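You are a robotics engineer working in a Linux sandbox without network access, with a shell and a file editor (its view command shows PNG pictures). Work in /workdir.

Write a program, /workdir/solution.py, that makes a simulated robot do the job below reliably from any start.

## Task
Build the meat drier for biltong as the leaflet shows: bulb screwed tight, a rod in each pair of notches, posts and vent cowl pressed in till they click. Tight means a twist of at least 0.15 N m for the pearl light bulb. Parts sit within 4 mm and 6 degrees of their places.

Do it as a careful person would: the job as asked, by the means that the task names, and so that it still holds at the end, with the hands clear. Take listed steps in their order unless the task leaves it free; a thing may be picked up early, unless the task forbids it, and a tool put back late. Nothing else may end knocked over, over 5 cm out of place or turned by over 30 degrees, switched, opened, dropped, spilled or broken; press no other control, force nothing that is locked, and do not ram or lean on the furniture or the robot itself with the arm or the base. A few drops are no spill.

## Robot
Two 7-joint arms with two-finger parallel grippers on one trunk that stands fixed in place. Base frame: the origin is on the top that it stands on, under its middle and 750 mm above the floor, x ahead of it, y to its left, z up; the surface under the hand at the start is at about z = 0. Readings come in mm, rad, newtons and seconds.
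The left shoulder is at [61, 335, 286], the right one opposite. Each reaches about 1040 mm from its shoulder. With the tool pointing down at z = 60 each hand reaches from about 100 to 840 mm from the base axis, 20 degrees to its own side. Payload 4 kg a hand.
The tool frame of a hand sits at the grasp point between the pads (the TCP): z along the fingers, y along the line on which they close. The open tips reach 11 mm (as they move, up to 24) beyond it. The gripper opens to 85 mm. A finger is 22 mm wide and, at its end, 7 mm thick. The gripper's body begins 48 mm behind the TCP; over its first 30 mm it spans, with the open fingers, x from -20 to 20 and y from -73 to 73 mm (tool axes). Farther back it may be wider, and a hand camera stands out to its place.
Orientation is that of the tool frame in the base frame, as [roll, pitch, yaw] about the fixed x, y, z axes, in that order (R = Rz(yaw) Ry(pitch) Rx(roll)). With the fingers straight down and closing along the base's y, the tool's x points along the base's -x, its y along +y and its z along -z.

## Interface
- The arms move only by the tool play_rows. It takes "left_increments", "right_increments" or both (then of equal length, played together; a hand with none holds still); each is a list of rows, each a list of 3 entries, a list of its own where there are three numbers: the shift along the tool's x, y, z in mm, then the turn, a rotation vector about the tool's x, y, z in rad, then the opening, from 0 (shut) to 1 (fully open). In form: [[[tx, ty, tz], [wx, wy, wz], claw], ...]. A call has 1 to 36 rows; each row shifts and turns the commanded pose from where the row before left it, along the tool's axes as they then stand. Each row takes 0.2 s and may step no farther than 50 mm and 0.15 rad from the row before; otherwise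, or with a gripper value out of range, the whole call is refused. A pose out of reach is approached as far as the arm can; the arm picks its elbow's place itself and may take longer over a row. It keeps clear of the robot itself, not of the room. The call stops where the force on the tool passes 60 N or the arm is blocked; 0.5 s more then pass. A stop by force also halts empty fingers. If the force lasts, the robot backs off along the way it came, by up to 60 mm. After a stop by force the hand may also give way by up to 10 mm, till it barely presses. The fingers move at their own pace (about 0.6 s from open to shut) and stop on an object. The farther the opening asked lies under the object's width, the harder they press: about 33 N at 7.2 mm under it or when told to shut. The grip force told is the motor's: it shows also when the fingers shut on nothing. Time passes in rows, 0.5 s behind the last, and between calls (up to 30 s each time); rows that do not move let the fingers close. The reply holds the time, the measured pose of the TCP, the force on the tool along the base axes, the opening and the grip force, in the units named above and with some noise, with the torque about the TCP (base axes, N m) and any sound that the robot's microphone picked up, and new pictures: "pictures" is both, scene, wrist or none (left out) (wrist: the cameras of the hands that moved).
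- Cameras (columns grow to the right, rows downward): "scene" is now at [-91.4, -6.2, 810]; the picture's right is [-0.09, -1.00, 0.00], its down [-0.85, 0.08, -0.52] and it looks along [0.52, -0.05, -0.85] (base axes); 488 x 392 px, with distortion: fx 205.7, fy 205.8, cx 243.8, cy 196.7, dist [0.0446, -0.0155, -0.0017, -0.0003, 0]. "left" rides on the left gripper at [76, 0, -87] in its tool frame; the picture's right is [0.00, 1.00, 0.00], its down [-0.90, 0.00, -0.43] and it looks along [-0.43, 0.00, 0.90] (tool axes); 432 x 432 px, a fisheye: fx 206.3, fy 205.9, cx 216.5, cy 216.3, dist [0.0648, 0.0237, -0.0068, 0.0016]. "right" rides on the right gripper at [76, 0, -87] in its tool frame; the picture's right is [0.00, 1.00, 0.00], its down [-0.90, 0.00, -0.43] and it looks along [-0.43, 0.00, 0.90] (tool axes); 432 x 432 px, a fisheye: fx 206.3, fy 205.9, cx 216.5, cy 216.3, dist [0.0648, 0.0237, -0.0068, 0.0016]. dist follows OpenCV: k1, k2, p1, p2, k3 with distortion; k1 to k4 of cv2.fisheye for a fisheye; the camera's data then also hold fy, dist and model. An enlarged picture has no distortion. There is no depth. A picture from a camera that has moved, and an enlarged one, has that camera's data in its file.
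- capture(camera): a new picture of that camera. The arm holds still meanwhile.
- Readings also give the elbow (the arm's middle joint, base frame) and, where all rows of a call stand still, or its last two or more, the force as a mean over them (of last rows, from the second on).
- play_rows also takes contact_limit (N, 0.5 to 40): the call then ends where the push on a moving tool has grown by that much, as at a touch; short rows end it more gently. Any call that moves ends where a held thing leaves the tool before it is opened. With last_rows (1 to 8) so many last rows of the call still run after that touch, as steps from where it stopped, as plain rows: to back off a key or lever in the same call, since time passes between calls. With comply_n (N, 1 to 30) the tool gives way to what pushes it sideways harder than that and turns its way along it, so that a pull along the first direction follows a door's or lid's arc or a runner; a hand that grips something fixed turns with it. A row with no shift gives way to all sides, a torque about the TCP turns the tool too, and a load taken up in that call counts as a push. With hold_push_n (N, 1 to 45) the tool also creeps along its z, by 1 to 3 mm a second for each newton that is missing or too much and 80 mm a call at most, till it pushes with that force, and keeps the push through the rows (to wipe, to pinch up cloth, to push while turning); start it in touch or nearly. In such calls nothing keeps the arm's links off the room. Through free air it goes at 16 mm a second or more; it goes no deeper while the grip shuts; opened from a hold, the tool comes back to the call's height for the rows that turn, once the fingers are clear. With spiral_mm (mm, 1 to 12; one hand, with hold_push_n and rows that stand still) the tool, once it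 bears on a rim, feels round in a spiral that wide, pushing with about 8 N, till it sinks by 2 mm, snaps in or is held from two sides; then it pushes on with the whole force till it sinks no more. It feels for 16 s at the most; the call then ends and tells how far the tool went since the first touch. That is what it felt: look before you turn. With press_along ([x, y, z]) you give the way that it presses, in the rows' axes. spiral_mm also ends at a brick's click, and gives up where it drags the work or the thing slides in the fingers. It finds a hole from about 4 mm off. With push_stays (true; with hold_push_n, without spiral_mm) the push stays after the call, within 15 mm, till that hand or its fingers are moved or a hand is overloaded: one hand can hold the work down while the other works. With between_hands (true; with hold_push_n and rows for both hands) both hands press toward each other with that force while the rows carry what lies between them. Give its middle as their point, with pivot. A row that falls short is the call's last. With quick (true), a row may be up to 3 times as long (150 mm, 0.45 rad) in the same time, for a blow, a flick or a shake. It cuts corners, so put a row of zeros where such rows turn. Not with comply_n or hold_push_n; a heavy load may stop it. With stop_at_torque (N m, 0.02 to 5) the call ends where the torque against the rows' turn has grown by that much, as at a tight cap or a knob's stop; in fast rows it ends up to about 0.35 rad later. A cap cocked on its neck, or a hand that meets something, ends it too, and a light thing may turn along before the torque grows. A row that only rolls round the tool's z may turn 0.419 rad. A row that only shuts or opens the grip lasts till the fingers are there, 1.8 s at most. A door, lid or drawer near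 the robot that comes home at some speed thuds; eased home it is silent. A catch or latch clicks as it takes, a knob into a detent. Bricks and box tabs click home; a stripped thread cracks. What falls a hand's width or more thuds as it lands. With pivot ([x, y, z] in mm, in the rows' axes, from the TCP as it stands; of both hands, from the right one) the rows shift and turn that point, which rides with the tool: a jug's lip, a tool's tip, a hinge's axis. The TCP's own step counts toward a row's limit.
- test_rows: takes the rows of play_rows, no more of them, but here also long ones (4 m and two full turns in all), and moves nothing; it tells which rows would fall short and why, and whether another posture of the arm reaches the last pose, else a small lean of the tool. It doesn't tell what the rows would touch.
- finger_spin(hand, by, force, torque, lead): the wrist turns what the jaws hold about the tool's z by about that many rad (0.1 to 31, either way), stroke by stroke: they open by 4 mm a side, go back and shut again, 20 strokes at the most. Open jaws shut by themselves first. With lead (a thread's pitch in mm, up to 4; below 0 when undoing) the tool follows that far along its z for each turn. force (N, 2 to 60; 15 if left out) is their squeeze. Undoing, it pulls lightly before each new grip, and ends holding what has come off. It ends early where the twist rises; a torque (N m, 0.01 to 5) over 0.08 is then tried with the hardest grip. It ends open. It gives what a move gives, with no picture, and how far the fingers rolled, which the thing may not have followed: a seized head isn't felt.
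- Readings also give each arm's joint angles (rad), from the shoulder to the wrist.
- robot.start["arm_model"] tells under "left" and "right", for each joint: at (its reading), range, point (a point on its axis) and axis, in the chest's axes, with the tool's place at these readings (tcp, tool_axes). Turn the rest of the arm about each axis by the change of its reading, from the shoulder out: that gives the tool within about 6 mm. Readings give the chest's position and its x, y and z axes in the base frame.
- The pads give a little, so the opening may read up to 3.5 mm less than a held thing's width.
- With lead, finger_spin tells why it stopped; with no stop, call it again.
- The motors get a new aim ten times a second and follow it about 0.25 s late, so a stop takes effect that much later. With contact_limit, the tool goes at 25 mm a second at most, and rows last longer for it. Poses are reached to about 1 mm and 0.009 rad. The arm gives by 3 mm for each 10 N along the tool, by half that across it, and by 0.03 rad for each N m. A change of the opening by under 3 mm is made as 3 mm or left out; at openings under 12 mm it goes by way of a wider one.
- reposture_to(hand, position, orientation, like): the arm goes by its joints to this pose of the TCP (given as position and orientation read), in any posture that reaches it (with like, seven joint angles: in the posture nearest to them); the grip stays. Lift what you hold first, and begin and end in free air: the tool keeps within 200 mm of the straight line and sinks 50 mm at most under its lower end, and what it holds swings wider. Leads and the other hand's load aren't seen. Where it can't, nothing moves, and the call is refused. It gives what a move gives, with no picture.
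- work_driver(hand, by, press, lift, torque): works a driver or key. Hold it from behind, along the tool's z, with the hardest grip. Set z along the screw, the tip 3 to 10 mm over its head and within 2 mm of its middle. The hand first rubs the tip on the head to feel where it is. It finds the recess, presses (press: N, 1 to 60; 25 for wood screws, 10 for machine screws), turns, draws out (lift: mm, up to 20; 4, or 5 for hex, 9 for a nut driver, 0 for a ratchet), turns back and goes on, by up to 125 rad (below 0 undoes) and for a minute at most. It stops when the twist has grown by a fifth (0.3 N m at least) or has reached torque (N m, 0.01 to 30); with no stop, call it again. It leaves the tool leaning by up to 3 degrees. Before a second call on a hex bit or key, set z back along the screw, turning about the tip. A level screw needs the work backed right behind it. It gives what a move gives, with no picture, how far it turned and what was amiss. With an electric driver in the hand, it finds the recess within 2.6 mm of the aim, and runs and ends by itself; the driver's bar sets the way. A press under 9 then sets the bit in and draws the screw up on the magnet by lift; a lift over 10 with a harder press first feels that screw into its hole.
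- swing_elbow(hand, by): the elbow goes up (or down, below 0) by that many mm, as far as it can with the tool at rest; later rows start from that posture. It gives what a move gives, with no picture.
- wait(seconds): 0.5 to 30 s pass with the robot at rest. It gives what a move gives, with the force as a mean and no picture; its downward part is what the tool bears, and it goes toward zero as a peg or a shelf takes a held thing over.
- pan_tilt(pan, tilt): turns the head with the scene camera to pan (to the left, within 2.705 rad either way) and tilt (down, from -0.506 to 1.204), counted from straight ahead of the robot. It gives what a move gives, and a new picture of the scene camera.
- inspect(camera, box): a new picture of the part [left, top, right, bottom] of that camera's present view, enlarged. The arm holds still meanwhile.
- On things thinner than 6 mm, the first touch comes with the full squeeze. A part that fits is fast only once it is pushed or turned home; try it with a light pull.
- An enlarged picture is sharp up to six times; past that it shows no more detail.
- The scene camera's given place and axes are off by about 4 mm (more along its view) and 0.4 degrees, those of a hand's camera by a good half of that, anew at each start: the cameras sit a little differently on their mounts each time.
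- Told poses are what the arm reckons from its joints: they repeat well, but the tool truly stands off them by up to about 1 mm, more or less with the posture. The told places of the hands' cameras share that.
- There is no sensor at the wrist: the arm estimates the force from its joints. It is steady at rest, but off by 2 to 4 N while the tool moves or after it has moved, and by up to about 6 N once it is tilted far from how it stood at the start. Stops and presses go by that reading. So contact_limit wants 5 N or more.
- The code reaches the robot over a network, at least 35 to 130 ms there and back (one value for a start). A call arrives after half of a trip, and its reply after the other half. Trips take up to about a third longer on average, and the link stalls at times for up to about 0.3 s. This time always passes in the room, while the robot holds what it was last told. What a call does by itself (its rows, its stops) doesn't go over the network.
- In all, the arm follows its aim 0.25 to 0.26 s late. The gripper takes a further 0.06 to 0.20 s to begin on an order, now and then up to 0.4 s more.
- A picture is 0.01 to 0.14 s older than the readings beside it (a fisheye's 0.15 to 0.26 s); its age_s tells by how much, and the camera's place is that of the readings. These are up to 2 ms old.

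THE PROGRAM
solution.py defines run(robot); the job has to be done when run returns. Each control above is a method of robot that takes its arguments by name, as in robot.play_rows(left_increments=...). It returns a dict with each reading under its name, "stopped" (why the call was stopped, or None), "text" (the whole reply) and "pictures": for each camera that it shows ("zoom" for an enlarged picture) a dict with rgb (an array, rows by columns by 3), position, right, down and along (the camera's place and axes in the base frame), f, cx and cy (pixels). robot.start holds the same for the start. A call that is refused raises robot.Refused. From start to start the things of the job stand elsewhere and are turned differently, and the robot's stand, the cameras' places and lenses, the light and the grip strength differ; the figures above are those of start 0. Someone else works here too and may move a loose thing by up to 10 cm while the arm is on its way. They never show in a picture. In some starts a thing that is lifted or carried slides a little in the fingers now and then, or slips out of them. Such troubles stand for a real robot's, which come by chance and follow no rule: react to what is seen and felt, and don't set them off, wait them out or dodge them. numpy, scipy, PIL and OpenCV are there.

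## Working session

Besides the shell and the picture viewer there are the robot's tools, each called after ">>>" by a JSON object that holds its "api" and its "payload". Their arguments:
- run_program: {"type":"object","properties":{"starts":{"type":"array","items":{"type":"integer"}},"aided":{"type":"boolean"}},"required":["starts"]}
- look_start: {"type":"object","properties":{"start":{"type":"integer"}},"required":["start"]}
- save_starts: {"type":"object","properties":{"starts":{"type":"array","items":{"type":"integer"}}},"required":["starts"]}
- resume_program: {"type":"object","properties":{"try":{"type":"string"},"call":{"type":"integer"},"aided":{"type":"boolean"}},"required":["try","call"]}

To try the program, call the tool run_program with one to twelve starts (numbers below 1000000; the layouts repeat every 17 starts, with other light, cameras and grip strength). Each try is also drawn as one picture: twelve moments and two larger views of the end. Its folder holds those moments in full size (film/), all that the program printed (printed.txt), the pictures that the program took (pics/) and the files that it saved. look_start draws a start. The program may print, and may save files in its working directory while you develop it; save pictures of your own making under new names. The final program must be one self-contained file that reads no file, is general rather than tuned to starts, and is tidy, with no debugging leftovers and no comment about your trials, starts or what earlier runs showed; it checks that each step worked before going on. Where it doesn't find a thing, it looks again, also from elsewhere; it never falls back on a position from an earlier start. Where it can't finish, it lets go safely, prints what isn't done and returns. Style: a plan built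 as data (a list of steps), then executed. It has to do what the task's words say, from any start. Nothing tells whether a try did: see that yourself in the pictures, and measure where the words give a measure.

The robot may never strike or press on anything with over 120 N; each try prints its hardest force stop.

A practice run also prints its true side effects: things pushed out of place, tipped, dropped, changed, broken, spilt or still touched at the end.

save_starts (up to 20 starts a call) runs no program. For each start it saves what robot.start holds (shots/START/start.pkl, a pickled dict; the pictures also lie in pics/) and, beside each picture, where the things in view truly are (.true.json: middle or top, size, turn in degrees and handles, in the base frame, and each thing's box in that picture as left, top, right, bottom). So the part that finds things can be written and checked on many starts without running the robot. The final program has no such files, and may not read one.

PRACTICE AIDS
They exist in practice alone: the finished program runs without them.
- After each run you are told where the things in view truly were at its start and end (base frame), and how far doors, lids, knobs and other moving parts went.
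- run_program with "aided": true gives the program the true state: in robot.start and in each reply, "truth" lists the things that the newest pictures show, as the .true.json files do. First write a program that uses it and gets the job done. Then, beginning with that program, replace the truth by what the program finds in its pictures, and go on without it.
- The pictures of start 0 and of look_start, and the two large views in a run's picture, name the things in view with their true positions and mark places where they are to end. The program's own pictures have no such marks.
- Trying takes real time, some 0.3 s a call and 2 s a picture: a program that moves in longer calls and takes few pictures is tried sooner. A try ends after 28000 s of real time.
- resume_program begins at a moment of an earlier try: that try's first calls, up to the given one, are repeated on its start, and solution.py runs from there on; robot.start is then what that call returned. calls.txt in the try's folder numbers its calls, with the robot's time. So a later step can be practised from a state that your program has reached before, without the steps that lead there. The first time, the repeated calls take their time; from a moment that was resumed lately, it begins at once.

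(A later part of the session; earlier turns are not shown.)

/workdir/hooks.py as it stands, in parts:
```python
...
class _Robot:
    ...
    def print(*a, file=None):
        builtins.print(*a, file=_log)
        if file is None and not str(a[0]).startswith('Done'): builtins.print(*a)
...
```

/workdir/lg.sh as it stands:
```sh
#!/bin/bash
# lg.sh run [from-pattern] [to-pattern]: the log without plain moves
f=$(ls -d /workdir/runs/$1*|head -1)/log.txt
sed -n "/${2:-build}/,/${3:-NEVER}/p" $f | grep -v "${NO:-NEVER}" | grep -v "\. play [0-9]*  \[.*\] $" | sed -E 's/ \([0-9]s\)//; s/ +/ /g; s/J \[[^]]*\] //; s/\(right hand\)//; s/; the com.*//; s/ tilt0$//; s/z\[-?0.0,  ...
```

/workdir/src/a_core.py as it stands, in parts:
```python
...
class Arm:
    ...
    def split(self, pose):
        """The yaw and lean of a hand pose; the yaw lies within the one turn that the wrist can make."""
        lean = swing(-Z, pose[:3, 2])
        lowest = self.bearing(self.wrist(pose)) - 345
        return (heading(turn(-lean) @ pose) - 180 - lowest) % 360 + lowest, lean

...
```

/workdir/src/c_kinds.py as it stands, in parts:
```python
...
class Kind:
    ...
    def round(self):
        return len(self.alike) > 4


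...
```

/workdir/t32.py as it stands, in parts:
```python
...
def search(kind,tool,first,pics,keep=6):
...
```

>>> {"api": "run_program", "payload": {"starts": [109,114,115,116], "aided": true}}

```text
start 109: the program ran to its end; ended at 1128 s after 582 calls; force stops 0; side effects: ww drier pane1 on the floor; picture: runs/049_start109/film.png
truly, at the start (base frame, mm): bulb guard middle [614.0, -359.0, 59.0], turned -66.0 degrees; end panel middle [285.0, 19.0, 111.0], turned 135.0 degrees; clear side pane middle [203.0, 101.0, 111.0], turned 135.0 degrees; end panel middle [246.0, 58.0, 111.0], turned 135.0 degrees; clear side pane middle [161.0, 143.0, 111.0], turned 135.0 degrees; hanging rod middle [527.0, -52.0, 28.0], turned 135.0 degrees; hanging rod middle [557.0, -23.0, 28.0], turned 135.0 degrees; hanging rod middle [587.0, 7.0, 28.0], turned 135.0 degrees; drier lid middle [732.0, -272.0, 29.0], turned 135.0 degrees; pearl light bulb middle [527.0, -315.0, 47.0], turned 135.0 degrees; corner post middle [410.0, 156.0, 121.0], turned 135.0 degrees; corner post middle [371.0, 195.0, 121.0], turned 135.0 degrees; corner post middle [331.0, 235.0, 121.0], turned 135.0 degrees; corner post middle [291.0, 274.0, 121.0], turned 135.0 degrees; vent cowl middle [691.0, -465.0, 28.0], turned -1.0 degrees; drier board middle [484.0, -95.0, 18.0], turned 135.0 degrees
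truly, at the end (base frame, mm): bulb guard middle [439.0, -141.0, 87.0], turned -65.0 degrees; end panel middle [375.0, -78.0, 139.0], turned 135.0 degrees; clear side pane middle [758.0, -857.0, -748.0], turned 22.0 degrees; end panel middle [501.0, -205.0, 139.0], turned 135.0 degrees; clear side pane middle [161.0, 143.0, 111.0], turned 135.0 degrees; hanging rod middle [527.0, -52.0, 28.0], turned 135.0 degrees; hanging rod middle [557.0, -23.0, 28.0], turned 135.0 degrees; hanging rod middle [587.0, 7.0, 28.0], turned 135.0 degrees; drier lid middle [732.0, -272.0, 29.0], turned 135.0 degrees; pearl light bulb middle [438.0, -141.0, 83.0], turned 140.0 degrees; corner post middle [544.0, -162.0, 131.0], turned 135.0 degrees; corner post middle [459.0, -247.0, 131.0], turned 135.0 degrees; corner post middle [417.0, -35.0, 131.0], turned 135.0 degrees; corner post middle [332.0, -120.0, 131.0], turned 135.0 degrees; vent cowl middle [691.0, -465.0, 28.0], turned -1.0 degrees; drier base middle [438.0, -141.0, 40.0], turned 135.0 degrees
press in post 4: the post has slid in the fingers
slide in clear pane 1: the fingers did not close on the pane
slide in clear pane 1: the fingers did not close on the pane
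slide in clear pane 1: the fingers did not close on the pane
slide in clear pane 1: the fingers did not close on the pane
slide in clear pane 1: the fingers did not close on the pane
slide in clear pane 1: the fingers did not close on the pane
slide in clear pane 1: the fingers did not close on the pane
slide in clear pane 1: the fingers did not close on the pane
Stopped, because the pane could not be built in. Not done: slide in clear pane 1; slide in clear pane 2; lay rod 1 in its notches; lay rod 2 in its notches; lay rod 3 in its notches; set the lid on the posts; press in the vent cowl
real 888s cpu 164s calls 581 pics 230 mem 288

start 114: the program ran to its end; ended at 1196 s after 597 calls; force stops 0; side effects: none; picture: runs/049_start114/film.png
truly, at the start (base frame, mm): bulb guard middle [598.0, -371.0, 59.0], turned 135.0 degrees; end panel middle [285.0, 19.0, 111.0], turned 135.0 degrees; clear side pane middle [203.0, 101.0, 111.0], turned 135.0 degrees; end panel middle [246.0, 58.0, 111.0], turned 135.0 degrees; clear side pane middle [161.0, 143.0, 111.0], turned 135.0 degrees; hanging rod middle [527.0, -52.0, 28.0], turned 135.0 degrees; hanging rod middle [557.0, -23.0, 28.0], turned 135.0 degrees; hanging rod middle [587.0, 7.0, 28.0], turned 135.0 degrees; drier lid middle [708.0, -261.0, 29.0], turned -59.0 degrees; pearl light bulb middle [298.0, -224.0, 19.0], turned 126.0 degrees; corner post middle [410.0, 156.0, 121.0], turned 135.0 degrees; corner post middle [371.0, 195.0, 121.0], turned 135.0 degrees; corner post middle [331.0, 235.0, 121.0], turned 135.0 degrees; corner post middle [291.0, 274.0, 121.0], turned 135.0 degrees; vent cowl middle [668.0, -442.0, 28.0], turned 135.0 degrees; drier base middle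 [438.0, -141.0, 40.0], turned 135.0 degrees
truly, at the end (base frame, mm): bulb guard middle [438.0, -141.0, 87.0], turned 143.0 degrees; end panel middle [503.0, -205.0, 139.0], turned 135.0 degrees; clear side pane middle [482.0, -99.0, 139.0], turned -135.0 degrees; end panel middle [374.0, -77.0, 139.0], turned 135.0 degrees; clear side pane middle [142.0, 135.0, 111.0], turned 135.0 degrees; hanging rod middle [527.0, -52.0, 28.0], turned 135.0 degrees; hanging rod middle [557.0, -23.0, 28.0], turned 135.0 degrees; hanging rod middle [587.0, 7.0, 28.0], turned 135.0 degrees; drier lid middle [708.0, -261.0, 29.0], turned -59.0 degrees; pearl light bulb middle [438.0, -141.0, 83.0], turned -91.0 degrees; corner post middle [332.0, -119.0, 131.0], turned 135.0 degrees; corner post middle [417.0, -35.0, 131.0], turned 135.0 degrees; corner post middle [459.0, -247.0, 131.0], turned 135.0 degrees; corner post middle [544.0, -162.0, 131.0], turned 135.0 degrees; vent cowl middle [668.0, -442.0, 28.0], turned 135.0 degrees; khaki shorts middle [-81.0, 165.0, 34.0], its own corners (two of the hem, then the upper outer ends) [[-56.0, 125.0, 1.0], [29.0, 223.0, 1.0], [-45.0, 296.0, 6.0], [-168.0, 210.0, 2.0]], the middle of its top edge [-42.0, 233.0, 1.0], 18% lying open
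slide in end panel 1: the end panel has slid in the fingers
slide in end panel 1: the end panel has slid in the fingers
slide in clear pane 2: the fingers met something on their way to the pane
slide in clear pane 2: the fingers did not close on the pane
slide in clear pane 2: the fingers met something on their way to the pane
slide in clear pane 2: the fingers met something on their way to the pane
slide in clear pane 2: the fingers met something on their way to the pane
slide in clear pane 2: the fingers met something on their way to the pane
slide in clear pane 2: the fingers did not close on the pane
slide in clear pane 2: the fingers met something on their way to the pane
slide in clear pane 2: the fingers met something on their way to the pane
Stopped, because the pane could not be built in. Not done: slide in clear pane 2; lay rod 1 in its notches; lay rod 2 in its notches; lay rod 3 in its notches; set the lid on the posts; press in the vent cowl
real 945s cpu 185s calls 597 pics 238 mem 289

start 115: the program ran to its end; ended at 1412 s after 790 calls; force stops 0; side effects: none; picture: runs/049_start115/film.png
truly, at the start (base frame, mm): bulb guard middle [613.0, -406.0, 59.0], turned 142.0 degrees; end panel middle [285.0, 19.0, 111.0], turned 135.0 degrees; clear side pane middle [203.0, 101.0, 111.0], turned 135.0 degrees; end panel middle [246.0, 58.0, 111.0], turned 135.0 degrees; clear side pane middle [161.0, 143.0, 111.0], turned 135.0 degrees; hanging rod middle [527.0, -52.0, 28.0], turned 135.0 degrees; hanging rod middle [557.0, -22.0, 28.0], turned 135.0 degrees; hanging rod middle [587.0, 7.0, 28.0], turned 135.0 degrees; drier lid middle [704.0, -259.0, 29.0], turned -28.0 degrees; pearl light bulb middle [527.0, -314.0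, 47.0], turned 135.0 degrees; corner post middle [410.0, 156.0, 121.0], turned 135.0 degrees; corner post middle [370.0, 195.0, 121.0], turned 135.0 degrees; corner post middle [331.0, 235.0, 121.0], turned 135.0 degrees; corner post middle [291.0, 274.0, 121.0], turned 135.0 degrees; vent cowl middle [767.0, -463.0, 16.0], turned -57.0 degrees; meat drier leaflet middle [430.0, -464.0, 133.0], turned 127.0 degrees
truly, at the end (base frame, mm): bulb guard middle [438.0, -141.0, 87.0], turned 143.0 degrees; end panel middle [374.0, -78.0, 139.0], turned 135.0 degrees; clear side pane middle [396.0, -184.0, 139.0], turned -135.0 degrees; end panel middle [502.0, -204.0, 139.0], turned 135.0 degrees; clear side pane middle [480.0, -99.0, 139.0], turned -135.0 degrees; hanging rod middle [460.0, -119.0, 218.0], turned 135.0 degrees; hanging rod middle [439.0, -141.0, 218.0], turned 135.0 degrees; hanging rod middle [416.0, -163.0, 218.0], turned 135.0 degrees; drier lid middle [438.0, -141.0, 248.0], turned -45.0 degrees; pearl light bulb middle [437.0, -142.0, 83.0], turned 139.0 degrees; corner post middle [543.0, -163.0, 131.0], turned 135.0 degrees; corner post middle [459.0, -248.0, 131.0], turned 135.0 degrees; corner post middle [416.0, -36.0, 131.0], turned 135.0 degrees; corner post middle [331.0, -121.0, 131.0], turned 135.0 degrees; vent cowl middle [438.0, -141.0, 270.0], turned -62.0 degrees; drier base middle [437.0, -142.0, 40.0], turned 135.0 degrees
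slide in end panel 1: the end panel has slid in the fingers
slide in clear pane 1: the pane does not get through
real 1211s cpu 223s calls 790 pics 367 mem 288

start 116: the program ran to its end; ended at 1473 s after 775 calls; force stops 0; side effects: none; picture: runs/049_start116/film.png
truly, at the start (base frame, mm): bulb guard middle [617.0, -364.0, 59.0], turned -180.0 degrees; end panel middle [285.0, 19.0, 111.0], turned 135.0 degrees; clear side pane middle [203.0, 101.0, 111.0], turned 135.0 degrees; end panel middle [246.0, 58.0, 111.0], turned 135.0 degrees; clear side pane middle [161.0, 143.0, 111.0], turned 135.0 degrees; hanging rod middle [527.0, -52.0, 28.0], turned 135.0 degrees; hanging rod middle [557.0, -22.0, 28.0], turned 135.0 degrees; hanging rod middle [587.0, 7.0, 28.0], turned 135.0 degrees; drier lid middle [787.0, -261.0, 29.0], turned -139.0 degrees; pearl light bulb middle [568.0, -251.0, 31.0], turned 37.0 degrees; corner post middle [410.0, 156.0, 121.0], turned 135.0 degrees; corner post middle [370.0, 195.0, 121.0], turned 135.0 degrees; corner post middle [331.0, 235.0, 121.0], turned 135.0 degrees; corner post middle [291.0, 274.0, 121.0], turned 135.0 degrees; vent cowl middle [714.0, -476.0, 28.0], turned 114.0 degrees; meat drier leaflet middle [425.0, -458.0, 133.0], turned 138.0 degrees
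truly, at the end (base frame, mm): bulb guard middle [438.0, -142.0, 87.0], turned 176.0 degrees; end panel middle [499.0, -207.0, 139.0], turned 134.0 degrees; clear side pane middle [481.0, -101.0, 139.0], turned -137.0 degrees; end panel middle [375.0, -77.0, 139.0], turned 133.0 degrees; clear side pane middle [395.0, -183.0, 139.0], turned -137.0 degrees; hanging rod middle [415.0, -164.0, 218.0], turned 133.0 degrees; hanging rod middle [437.0, -143.0, 218.0], turned 133.0 degrees; hanging rod middle [461.0, -121.0, 218.0], turned 133.0 degrees; drier lid middle [437.0, -143.0, 248.0], turned 134.0 degrees; pearl light bulb middle [438.0, -142.0, 83.0], turned -105.0 degrees; corner post middle [333.0, -118.0, 131.0], turned 134.0 degrees; corner post middle [420.0, -35.0, 131.0], turned 133.0 degrees; corner post middle [456.0, -248.0, 131.0], turned 134.0 degrees; corner post middle [543.0, -166.0, 131.0], turned 134.0 degrees; vent cowl middle [437.0, -143.0, 270.0], turned 111.0 degrees; meat drier leaflet middle [425.0, -458.0, 133.0], turned 138.0 degrees
slide in end panel 1: the end panel has slid in the fingers
slide in clear pane 2: the pane does not get through
real 1237s cpu 236s calls 775 pics 352 mem 289
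```

```bash
cd /workdir; python3 rep.py 048
```

```text
(no output)
```

```bash
cd /workdir; python3 rep.py 049 420; NO="fit #\|pane_depth" ./lg.sh 049_start109 "= 8 " "did not close" | head -60
```

```text
049_start109 done 8 0:E[3,0,1],slid | 5:slid,"the post has slid in the fingers",repick | 7:touch,slid,E[3,5,-1],slid | 8:touch,slid,E[0,-15,8],E[16,-1,0],touch,slid,E[66,0,-23],slid,E[114,-1,-7],slid,E[174,7,-56],slid,E[149,0,-108],E[149,-1,-110],again,E[154,-4,-124],again,thud,thud,repick,"the fingers did not close on the pane",repick,"the fingers did not close on the pane",repick,"the fingers did not close on the pane",repick,"the fin
049_start114 done 9 6:touch,slid,"the end panel has slid in the fingers",reach,repick,slid,"the end panel has slid in the fingers",repick | 7:touch,slid,E[10,7,2],slid | 8:touch,slid,E[-7,2,0],slid,E[1,-1,4],E[0,0,4],E[1,0,6],E[0,0,8] | 9:seek,touch,"the fingers met something on their way to the pane",repick,reach,"the fingers did not close on the pane",repick,touch,"the fingers met something on their way to the pane",repick,touch,"the 
049_start115 done 15 0:E[4,-2,2],E[4,-2,0],slid | 6:touch,slid,E[3,2,-3],"the end panel has slid in the fingers",E[3,2,-1],repick | 7:slid | 8:touch,E[-1,2,27],touch,slid,E[-3,1,-8],touch,slid,E[-3,0,-28],touch,E[-4,-1,-28],touch,E[-3,0,-28],touch,E[-2,-1,-28],touch,E[-3,-1,-28],touch,E[-3,-1,-28],"the pane does not get through",E[-3,-1,-28],touch,slid,E[-3,-1,-38],touch,E[-3,-1,-37],touch,slid,repick | 9:touch,E[-3,3,30],touch,E[-4,3,30
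049_start116 done 15 0:seek | 6:touch,slid,"the end panel has slid in the fingers",slid,repick | 7:touch,slid,E[8,10,-4],slid | 8:touch,slid,E[-33,0,-2],slid,E[1,0,4] | 9:seek,touch,E[-1,2,30],touch,E[-1,0,29],touch,E[0,1,29],touch,E[-1,1,29],touch,E[0,0,30],touch,E[-1,1,29],touch,E[0,1,29],touch,E[0,0,29],"the pane does not get through",E[0,0,30],touch,slid,repick | 10:reach
369 > build ==================== 8 slide in clear pane 1 real 658s
371 . repo 0 [423.1 187.7 411. ] w18.0 F [1, 1, -1] 
375 < choose [0.9, 0.0, 0.0, 1.0]
375 > pick 
379 . play 2 {'cl': 20} [333.5 60.9 247.5] w18.0 F [-1, 1, 2] 
383 . play 12 {'cl': 10} [334.7 61.1 177.4] w18.0 F [1, 1, 1] 
384 > bring 
385 . play 3 {'cl': 10} [335. 61.3 205.8] w2.8 F [1, 1, 0] 
389 < look_at_grip check_grip grip [ 1.1 0. 165.5] [0.1 0.4 0.1] ERR[-0.7 0.5 0.4] tilt2
390 . play 6 {'cl': 10} [267.2 118.3 205.6] w2.8 F [1, 1, -2] 
391 FAULT drop in row 6
392 . play 30 {'pictures': 'scene', 'cl': 10} [269.8 124.3 205.4] w5.6 F [-2, 0, 4] stopped in row 16 : TOUCH
392 TRUE [226. 152.6 126. ] {'yaw': -155.0, 'tilt': 28, 'foot_top_z': [1.0, 251.0]}
393 . play 12 {'cl': 15} [277.8 102.5 213.5] w2.8 F [1, 0, -2] 
400 < look_at_grip check_grip SLID grip [ 2.9 -0.3 161.1] [ 0.2 24.4 0. ] ERR[ -0.1 -15.2 7.7] tilt26
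401 . play 36 {'cl': 10} [152.8 159.9 253.7] w2.8 F [0, 1, -2] 
405 < look_at_grip check_grip grip [ 1.6 -0.3 161.6] [ 0.3 24.1 0.1] ERR[16. -0.6 0.3] tilt1
406 . play 11 {'cl': 10} [ 62.9 161. 225.4] w2.8 F [1, 1, 2] stopped in row 9 : TOUCH
407 . play 5 {'cl': 15} [ 63.4 161. 264. ] w2.8 F [2, 0, 0] 
414 < look_at_grip check_grip SLID grip [ 56.7 0.4 163.3] [-0.2 24. -0.1] ERR[ 65.7 -0.2 -23.2]
415 . play 14 {'cl': 10} [ 13.1 160.7 222.6] w2.8 F [-1, 0, -2] 
422 < look_at_grip check_grip SLID grip [ 96.4 0.6 128.6] [-0.2 25.6 0.8] ERR[113.8 -1.1 -7.3] tilt1
431 < look_at_grip check_grip SLID grip [193.4 -0.7 130. ] [-0.1 40.7 -0.2] ERR[174.4 7.4 -56.5] tilt5
433 > insert 
439 < look_at_grip check_grip SLID grip [192.6 -1.1 140.4] [-0.3 39.1 -0.3] ERR[ 149.1 -0.3 -107.7] tilt16
440 . play 2 {'cl': 20} [-62.5 124.5 478.1] w2.8 F [0, 2, -2] 
442 . play 9 {'cl': 7} [-61.2 123.7 451.9] w2.8 F [1, 1, -1] 
443 . play 21 {'cl': 15} [-66.3 124.2 323.7] w2.8 F [1, 0, -1] stopped in row 18 : TOUCH
450 < look_at_grip check_grip grip [195.9 -1.3 142.1] [-0.5 38.8 -0.8] ERR[ 148.9 -0.8 -110.3] tilt15
451 . play 2 {'cl': 20} [-63.4 125.5 480.6] w2.8 F [0, 0, -3] 
452 < line_up again
453 . play 9 {'cl': 7} [-63. 126.1 456.1] w2.8 F [1, 1, -2] 
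454 . play 21 {'cl': 15} [-68.5 126.4 308.1] w2.8 F [0, 0, -2] stopped in row 21 : TOUCH
461 < look_at_grip check_grip grip [197.9 -1.2 139.5] [-0.5 39.2 -1.1] ERR[ 153.6 -3.6 -124.2] tilt26
462 . play 2 {'cl': 20} [-64.6 126.8 480.5] w2.8 F [2, 0, -2] 
464 < line_up again
465 . play 9 {'cl': 7} [-63.7 127.5 455.7] w2.8 F [-1, -2, 0] 
466 . play 21 {'cl': 15} [-70.6 126.6 302. ] w2.8 F [0, -2, -2] stopped in row 21 : TOUCH
467 . play 4 {'hold_push_n': 10, 'press_along': [0.6623866117984397, -0.014677136069210284, 0.7490183964276107]} [-72.8 126.6 295. ] w2.8 F [3, -3, 5]
467 < insert height 18.3
467 > release 
468 . play 1 [-73.1 126.7 294.7] w18.0 F [-1, 0, 0] heard: thud
469 . play 1 [-63.3 126.2 299.8] w18.0 F [1, 0, -1] heard: thud
473 < choose [0.1, 0.0, 0.0, 1.0]
473 > pick 
477 . play 2 {'cl': 20} [ 6.2 128.4 250.2] w18.0 F [0, 2, 1] 
479 . play 12 {'cl': 10} [ 0.4 130. 180.4] w18.0 F [2, 4, 1] 
slide in clear pane 1: the fingers did not close on the pane
```

```bash
cd /workdir; ./lg.sh 049_start115 "= 8 " "does not get" | sed -n 8,50p; ./lg.sh 049_start116 "= 9 " "does not get" | grep -A16 FAULT
```

```text
393 > bring 
394 . play 3 {'cl': 10} [335.9 60.4 204.7] w2.9 F [-2, 0, -3] 
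398 < pane_depth 31
398 < fit #325 PANE q0.48 [343.5 60. 39.5] z[-0.05, 0.01, 1.0] h-270.2 ERR[-0.3 0.4 0.4] tilt3
398 < fit #326 PANE q0.48 [342.6 59. 39.7] z[-0.04, 0.01, 1.0] h-270.1 ERR[-0.9 -1.2 0.6] tilt3
398 < fit #327 PANE q0.48 [343.5 59.9 39.3] z[-0.05, 0.01, 1.0] h-270.2 ERR[-0.3 0.3 0.2] tilt3
398 < fit #328 PANE q0.48 [343.5 59.6 39.7] z[-0.05, 0.01, 1.0] h-270.2 ERR[-0.3 0.2 0.6] tilt3
398 < fit #329 PANE q0.34 [344.7 45. 50.4] z[-0.06, 0.23, 0.97] h-270.4 ERR[-0.3 7. 8.6] tilt3
398 < fit #330 PANE q0.31 [344.4 23.9 55.3] z[-0.06, 0.32, 0.95] h-270.9 ERR[-0.3 -5.3 11. ] tilt3
398 < fit #331 PANE q0.20 [342.6 -18.4 76.3] z[-0.05, 0.55, 0.83] h-272.0 ERR[ -1.1 -24.2 20.6] tilt3
398 < fit #332 PANE q0.25 [342.8 109.7 60.4] z[-0.05, -0.38, 0.92] h-268.6 ERR[-0.9 11.3 13.8] tilt3
398 < look_at_grip check_grip grip [ -0.8 0.4 165.4] [-0.1 0.2 0.2] ERR[-0.3 0.4 0.4] tilt3
399 . play 11 {'cl': 10} [256. 116.8 205.3] w2.9 F [0, 1, -1] 
400 FAULT drop in row 11
401 . play 25 {'pictures': 'scene', 'cl': 10} [249.7 111.1 206.3] w10.1 F [3, 0, -1] stopped in row 12 : TOUCH
401 TRUE [245.1 108. 113. ] {'yaw': -173.0, 'tilt': 4, 'foot_top_z': [12.0, 214.0]}
402 . play 5 {'cl': 15} [247.1 111.8 207.2] w16.1 F [3, -1, 0] stopped in row 5 : TOUCH
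406 < pane_depth 70
406 < fit #333 PANE q0.02 [232.8 108.5 40.7] z[0.06, 0.02, 1.0] h-187.4 ERR[-5.2 2.8 25.5] tilt3
406 < fit #334 PANE q0.02 [259.4 105.5 42.6] z[-0.08, 0.04, 1.0] h-187.3 ERR[ 8.1 1.4 27.2] tilt3
406 < fit #335 PANE q0.03 [225.7 108.5 2.5] z[0.07, 0.02, 1.0] h-187.5 ERR[-11.2 2.6 -12.7] tilt3
406 < fit #336 PANE q0.04 [288.5 100.4 10. ] z[0.12, 0.02, 0.99] h-187.6 ERR[56.9 -6. -5.8] tilt3
406 < fit #337 PANE q0.07 [173.2 115.2 13.3] z[0.64, -0.06, 0.76] h-189.2 ERR[ -6.7 1.5 -25.1] tilt3
406 < fit #338 PANE q0.07 [196.6 113.8 63.7] z[0.45, -0.03, 0.89] h-188.5 ERR[-2.6 2.7 38.1] tilt3
406 < fit #339 PANE q0.03 [201.6 111.3 -9. ] z[0.02, 0.03, 1.0] h-187.4 ERR[-39.9 6.1 -24. ] tilt3
406 < fit #340 PANE q0.07 [170.2 117.3 60. ] z[0.17, 0.01, 0.98] h-187.7 ERR[-56.3 10.1 43.5] tilt3
406 < look_at_grip check_grip grip [ -1.5 0. 164.9] [ 0. -0.2 0. ] ERR[-0.8 2.2 27.4] tilt3
407 . play 2 {'cl': 10} [246.2 110.7 209.9] w15.1 F [1, -2, 4] stopped in row 1 : TOUCH
408 . play 2 {'cl': 15} [246.4 111.3 209.9] w15.1 F [4, 1, -9] 
412 < pane_depth -6
412 < fit #341 PANE q0.01 [236.6 106.8 13.8] z[0.04, 0.03, 1.0] h-188.3 ERR[-3.4 1.4 -4.3] tilt3
412 < fit #342 PANE q0.05 [222.3 108.8 5. ] z[0.11, 0.02, 0.99] h-188.5 ERR[-10.3 2.3 -13.7] tilt3
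412 < fit #343 PANE q0.03 [235.9 106.7 -2.4] z[0.04, 0.03, 1.0] h-188.3 ERR[ -3.7 1.2 -20.5] tilt3
412 < fit #344 PANE q0.08 [196. 114. 61.8] z[0.44, -0.04, 0.9] h-189.2 ERR[-3.8 2.3 33.5] tilt3
412 < fit #345 PANE q0.04 [294. 97.5 -4. ] z[0.08, 0.02, 1.0] h-188.4 ERR[ 58.4 -8.3 -22.3] tilt3
412 < fit #346 PANE q0.07 [163.6 117.8 14.8] z[0.66, -0.07, 0.75] h-189.6 ERR[-14.4 2.6 -28.4] tilt3
412 < fit #347 PANE q0.02 [238.5 105.6 -14.7] z[-0.25, 0.07, 0.97] h-187.8 ERR[-29.8 4.1 -36. ] tilt3
412 < fit #348 PANE q0.06 [310.6 95.7 6.8] z[-0.61, 0.11, 0.79] h-186.7 ERR[ 6.9 -1.2 -32.2] tilt3
412 < look_at_grip check_grip SLID grip [ -1.5 0. 199.9] [ 0. -0.2 -0. ] ERR[-2.9 0.8 -7.8] tilt3
413 . play 4 {'cl': 10} [246.3 111.5 210.6] w14.9 F [2, 0, 0] stopped in row 1 : TOUCH
414 . play 2 {'cl': 15} [246.3 112.2 210.7] w14.4 F [2, 0, -2] stopped in row 2 : TOUCH
418 < pane_depth -23
418 < fit #349 PANE q0.01 [238.1 105.6 -4.3] z[0.03, 0.04, 1.0] h-190.5 ERR[ -2. 0.4 -22.4] tilt3
481 FAULT drop in row 4
482 . play 32 {'pictures': 'scene', 'cl': 10} [385.3 107.6 207.1] w14.1 F [3, -1, 2] stopped in row 17 : TOUCH
482 TRUE [387.9 105.2 112. ] {'yaw': -168.0, 'tilt': 1, 'foot_top_z': [12.0, 212.0]}
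483 . play 2 {'cl': 15} [389.4 107. 207.1] w13.7 F [4, -2, -5] 
487 < pane_depth 64
487 < fit #431 PANE q0.03 [389.3 105. 45. ] z[0.01, 0.01, 1.0] h-187.9 ERR[ 0.4 1.3 32. ] tilt1
487 < fit #432 PANE q0.04 [374.2 107.8 52.9] z[0.1, -0.01, 0.99] h-188.0 ERR[-5.9 2.5 39.4] tilt1
487 < fit #433 PANE q0.01 [385.6 104.9 10.8] z[0.02, 0.01, 1.0] h-188.0 ERR[-2.8 1.3 -2.3] tilt1
487 < fit #434 PANE q0.08 [516. 87.8 25.1] z[-0.45, 0.07, 0.89] h-187.4 ERR[81. -9.9 1. ] tilt1
487 < fit #435 PANE q0.10 [465.6 95. 60.5] z[-0.1, 0.02, 0.99] h-187.8 ERR[65.8 -7.4 47. ] tilt1
487 < fit #436 PANE q0.11 [513.3 88.6 43.7] z[-0.59, 0.08, 0.81] h-187.4 ERR[65.4 -7.5 11.5] tilt1
487 < fit #437 PANE q0.09 [500.2 89.8 10.3] z[-0.27, 0.05, 0.96] h-187.6 ERR[ 83.3 -10.1 -6.5] tilt1
487 < fit #438 PANE q0.09 [321. 114.4 63.6] z[0.29, -0.03, 0.96] h-188.0 ERR[-40.5 6.9 46.4] tilt1
487 < look_at_grip check_grip grip [ 0.2 -0. 164.6] [-0. -0. 0.] ERR[-1. 1.8 29.5] tilt1
488 . play 2 {'cl': 10} [389.7 106.3 211.7] w12.9 F [2, 0, 8] stopped in row 1 : TOUCH
489 . play 2 {'cl': 15} [389.3 105.6 211.7] w12.9 F [3, 0, 2] 
493 < pane_depth 63
```

```bash
cd /workdir; cat show.py | head -40; ./lg.sh 049_start114 "= 9 " "did not close" | cut -c1-130 | (head -8; echo; tail -14)
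```

```text
import dev,pickle,sys,mont,cv2,numpy as np
m=dev.module()
def fits(run):
    F=[]
    with open(f'{run}/fits.pkl','rb') as f:
        while True:
            try: F.append(pickle.load(f))
            except EOFError: return F
def load(run,n,mount=None,kind=None,pose=None):
    k=pickle.load(open(f'{run}/k{n:03d}.pkl','rb')); d=k['data']; d['rgb']=cv2.imdecode(d['rgb'],1)
    p=m.Picture(d,k['mount'] if mount is None else mount,k['boxes']); p.tool=k['tool']; p.truth=k['truth']; p.things=k['things']; p.number=n
    if kind:
        K={x.name:x for x in m.__dict__.values() if isinstance(x,m.Kind)}
        own=min((i for i,t in enumerate(p.things) if t[0]==kind),key=lambda i:np.linalg.norm(p.things[i][1][:3,3]-pose[:3,3]),default=-1)
        for i,(nm,ps) in enumerate(p.things):
            if K[nm].solid and i!=own: p.boxes=p.boxes+[(ps@K[nm].solid[0],K[nm].solid[1])]
    return p
def pics(run,f): return [load(run,n,mo,f['kind'],f['guess']) for n,mo in zip(f['pics'],f['mounts'])]
def folder(r):
    import glob
    return r if '/' in r else sorted(glob.glob(f'/workdir/runs/{r}'+('' if '_' in r else '*')))[0]
if __name__=='__main__':
    run=folder(sys.argv[1]); F=fits(run); ims=[]
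    for a in sys.argv[2:]:
        if a[0]=='p': p=load(run,int(a[1:])); ims.append(dev.draw(p,[],450)); cv2.putText(ims[-1],a,(3,14),0,.5,(0,255,255)); continue
        f=F[int(a)]
        for p in pics(run,f)[-5:]:
            ims.append(dev.draw(p,[(getattr(m,f['shape']),f['pose'])],450)); cv2.putText(ims[-1],f"#{a} p{p.number} q{f['q']:.2f}",(3,14),0,.5,(0,255,255))
    mont.mont(ims,cols=min(4,len(ims)),size=450)
472 > build ==================== 9 slide in clear pane 2 real 795s
474 . repo 0 [449.8 172.3 411.1] w18.0 F [0, 0, 0] 
478 < fit #395 PANE q0.29 [400.2 60.7 12.1] z[0.05, 0.0, 1.0] h-269.9 ERR[ 0.9 -19.6 -0.1] tilt3
479 < fit #396 BASE q0.55 [-0.5 64.6 40. ] up h-180.1 ERR[-1. -1. 14.]
479 < fit #397 BASE q0.27 [-108.4 92.4 40. ] up h-179.6 ERR[-108.8 26.8 14. ]
479 < fit #398 BASE q0.16 [-18.6 101. 40. ] up h-198.6 ERR[-19. 35.3 14. ]
479 > seek pane
485 < fit #399 PANE q0.46 [399.7 79.7 12.5] z[0.05, 0.0, 1.0] h-270.0 ERR[ 0.6 -0.4 0.3] tilt3
```

```bash
cd /workdir; ./lg.sh 049_start114 "= 9 " "did not close" | sed -n '9,60p' | grep -v "q0.[012]" | cut -c1-170 | head -30
```

```text
485 < fit #402 PANE q0.32 [339.7 198.2 -0.8] z[0.02, -0.01, 1.0] h-181.0 ERR[-62.8 116.3 -12.8] tilt3
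485 < fit #404 PANE q0.49 [437.9 85.9 16. ] z[-0.14, -0.03, 0.99] h-90.3 ERR[19.9 2.7 3. ] tilt3
485 < fit #406 PANE q0.41 [340.1 171.1 13.1] z[-0.03, 0.13, 0.99] h-180.1 ERR[-67. 103.4 0.2] tilt3
485 < fit #407 PANE q0.41 [392.8 78.4 12.9] z[0.1, 0.01, 0.99] h-270.1 ERR[-1.2 -0.8 0.4] tilt3
485 < fit #408 PANE q0.37 [447.3 64.1 -3.7] z[-0.13, -0.0, 0.99] h-89.8 ERR[ 30.3 -16.8 -16.6] tilt3
485 < fit #411 PANE q0.35 [371.9 75.5 15.8] z[0.21, 0.03, 0.98] h-270.2 ERR[-11.6 -2.5 1.6] tilt3
485 < detect pane 6 [437.9 85.9 16. ] z[-0.14, -0.03, 0.99] h-90.3 ERR[19.9 2.7 3. ] tilt3 (20s)
489 < fit #419 PANE q0.44 [437.7 81.1 20.2] z[-0.14, -0.01, 0.99] h-90.1 ERR[19.9 0. 7.3] tilt3
489 < fit #420 PANE q0.45 [437.9 81.8 14.5] z[-0.14, -0.0, 0.99] h-90.0 ERR[19.9 0.9 1.6] tilt3
489 < seek (21s)
489 < choose [1.1, 0.0, 1.0, 1.0]
489 > pick 
492 < fit #421 PANE q0.73 [440.5 80. 14.4] z[-0.14, -0.0, 0.99] h-269.9 ERR[22.4 -0.8 1.5] tilt3
493 . play 2 {'cl': 20} [408.4 78.6 246.5] w18.0 F [0, -2, 1] 
496 . play 12 {'cl': 10} [413.2 78.8 180.1] w18.4 F [0, -1, 0] stopped in row 12 : TOUCH
slide in clear pane 2: the fingers met something on their way to the pane
497 > recover 
498 . play 7 {'cl': 15} [397.6 78.8 310.9] w18.0 F [-2, -2, 0] 
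502 < fit #422 PANE q0.45 [442.8 76.8 15.5] z[-0.16, 0.01, 0.99] h-270.0 ERR[22.1 -1.7 2.2] tilt3
502 < fit #423 PANE q0.46 [438. 79.3 12.4] z[-0.14, -0.0, 0.99] h-270.0 ERR[19.6 -0.7 -0.5] tilt3
502 < choose [1.1, 0.0, 0.0, 0.0]
502 > pick 
505 < fit #424 PANE q0.69 [437.6 81.1 12.5] z[-0.13, -0.0, 0.99] h-269.9 ERR[19.4 1. -0.4] tilt3
506 . play 2 {'cl': 20} [406.5 79.4 245. ] w18.0 F [-1, -1, 0] 
509 . play 12 {'cl': 10} [413.1 79.8 177.3] w18.8 F [1, -4, 5] 
511 . play 1 [405.4 79.4 176.1] w18.0 F [0, 0, 0] right hand out of reach, approached as far as the arm can: row 1 (row 1: the arm can't take that pos
slide in clear pane 2: the fingers did not close on the pane
```

```bash
cd /workdir; cat > t38.py <<'E'
import glob,re,numpy as np,collections
rows=[]
for d in sorted(glob.glob('runs/039*')+glob.glob('runs/047*')+glob.glob('runs/049*')):
    pd=None;w=2.9
    for l in open(d+'/log.txt'):
        m=re.search(r' w([\d.]+) F',l)
        if m: w=float(m.group(1))
        m=re.search(r'pane_depth (\S+)',l)
        if m: pd=float(m.group(1))
        m=re.search(r'check_grip.*grip \[(.*?)\] \[(.*?)\] ERR\[(.*?)\]',l)
        if m and pd is not None:
            g,r,e=[np.array(m.group(k).split(),float) for k in (1,2,3)]
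            if abs(r[1])<3 and abs(e[:2]).max()<5 and w<3.3: rows.append((d[5:],l.split()[0],198-(g[2]+e[2]),pd,198-g[2]))
            pd=None
T=np.array([r[2:] for r in rows])
print(len(T))
for name,sel in (('normal',T[:,0]>28),('slid',T[:,0]<=28)):
    t=T[sel]; print(name,len(t),'pane_depth err pct',np.percentile(np.minimum(t[:,1]-t[:,0],99),[0,2,10,50,90,98,100]).round(1),'final err',np.percentile(t[:,2]-t[:,0],[0,2,10,50,90,98,100]).round(1))
print([(round(a),round(min(b,99)),round(c)) for a,b,c in T[T[:,0]<=28]])
print([(r[0],r[1],round(r[2]),round(min(r[3],99)),round(r[4])) for r in rows if r[2]>28 and (abs(r[3]-r[2])>6 or abs(r[4]-r[2])>5)])
E
python3 t38.py
```

```text
193
normal 171 pane_depth err pct [-3.5 -3.3 -2.4 -0.9  1.1 26.3 28. ] final err [-7.6 -2.4 -0.5  0.5  1.7  4.5  8. ]
slid 22 pane_depth err pct [-8.8 -8.3 -5.2  1.2 52.2 99.  99. ] final err [-2.  -1.8 -1.1  0.2  3.1  3.3  3.3]
[(5, 99, 5), (5, -4, 4), (6, -2, 6), (5, 1, 6), (3, -2, 6), (3, -2, 5), (6, 6, 4), (5, 9, 3), (5, 6, 4), (5, 6, 4), (4, 99, 4), (5, 57, 4), (5, 57, 6), (4, 9, 6), (2, 8, 5), (2, 5, 5), (2, 5, 2), (2, 3, 5), (2, 0, 5), (2, 1, 4), (4, 8, 3), (5, 0, 4)]
[('039_start53', '356', 33, 61, 33), ('039_start53', '361', 33, 42, 34), ('039_start55', '396', 32, 30, 39), ('039_start57', '443', 34, 32, 42), ('039_start63', '365', 32, 59, 33), ('039_start63', '370', 32, 55, 34), ('039_start63', '376', 32, 59, 31), ('047_start103', '363', 32, 58, 36), ('047_start103', '369', 32, 58, 32), ('047_start103', '376', 32, 45, 33), ('047_start105', '390', 33, 50, 35), ('047_start105', '401', 33, 56, 35), ('047_start105', '408', 33, 33, 26), ('047_start112', '456', 33, 31, 26), ('047_start113', '354', 32, 57, 33), ('047_start113', '359', 32, 55, 33), ('047_start113', '365', 32, 52, 34), ('049_start116',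 '576', 32, 57, 32), ('049_start116', '587', 32, 50, 33)]
```

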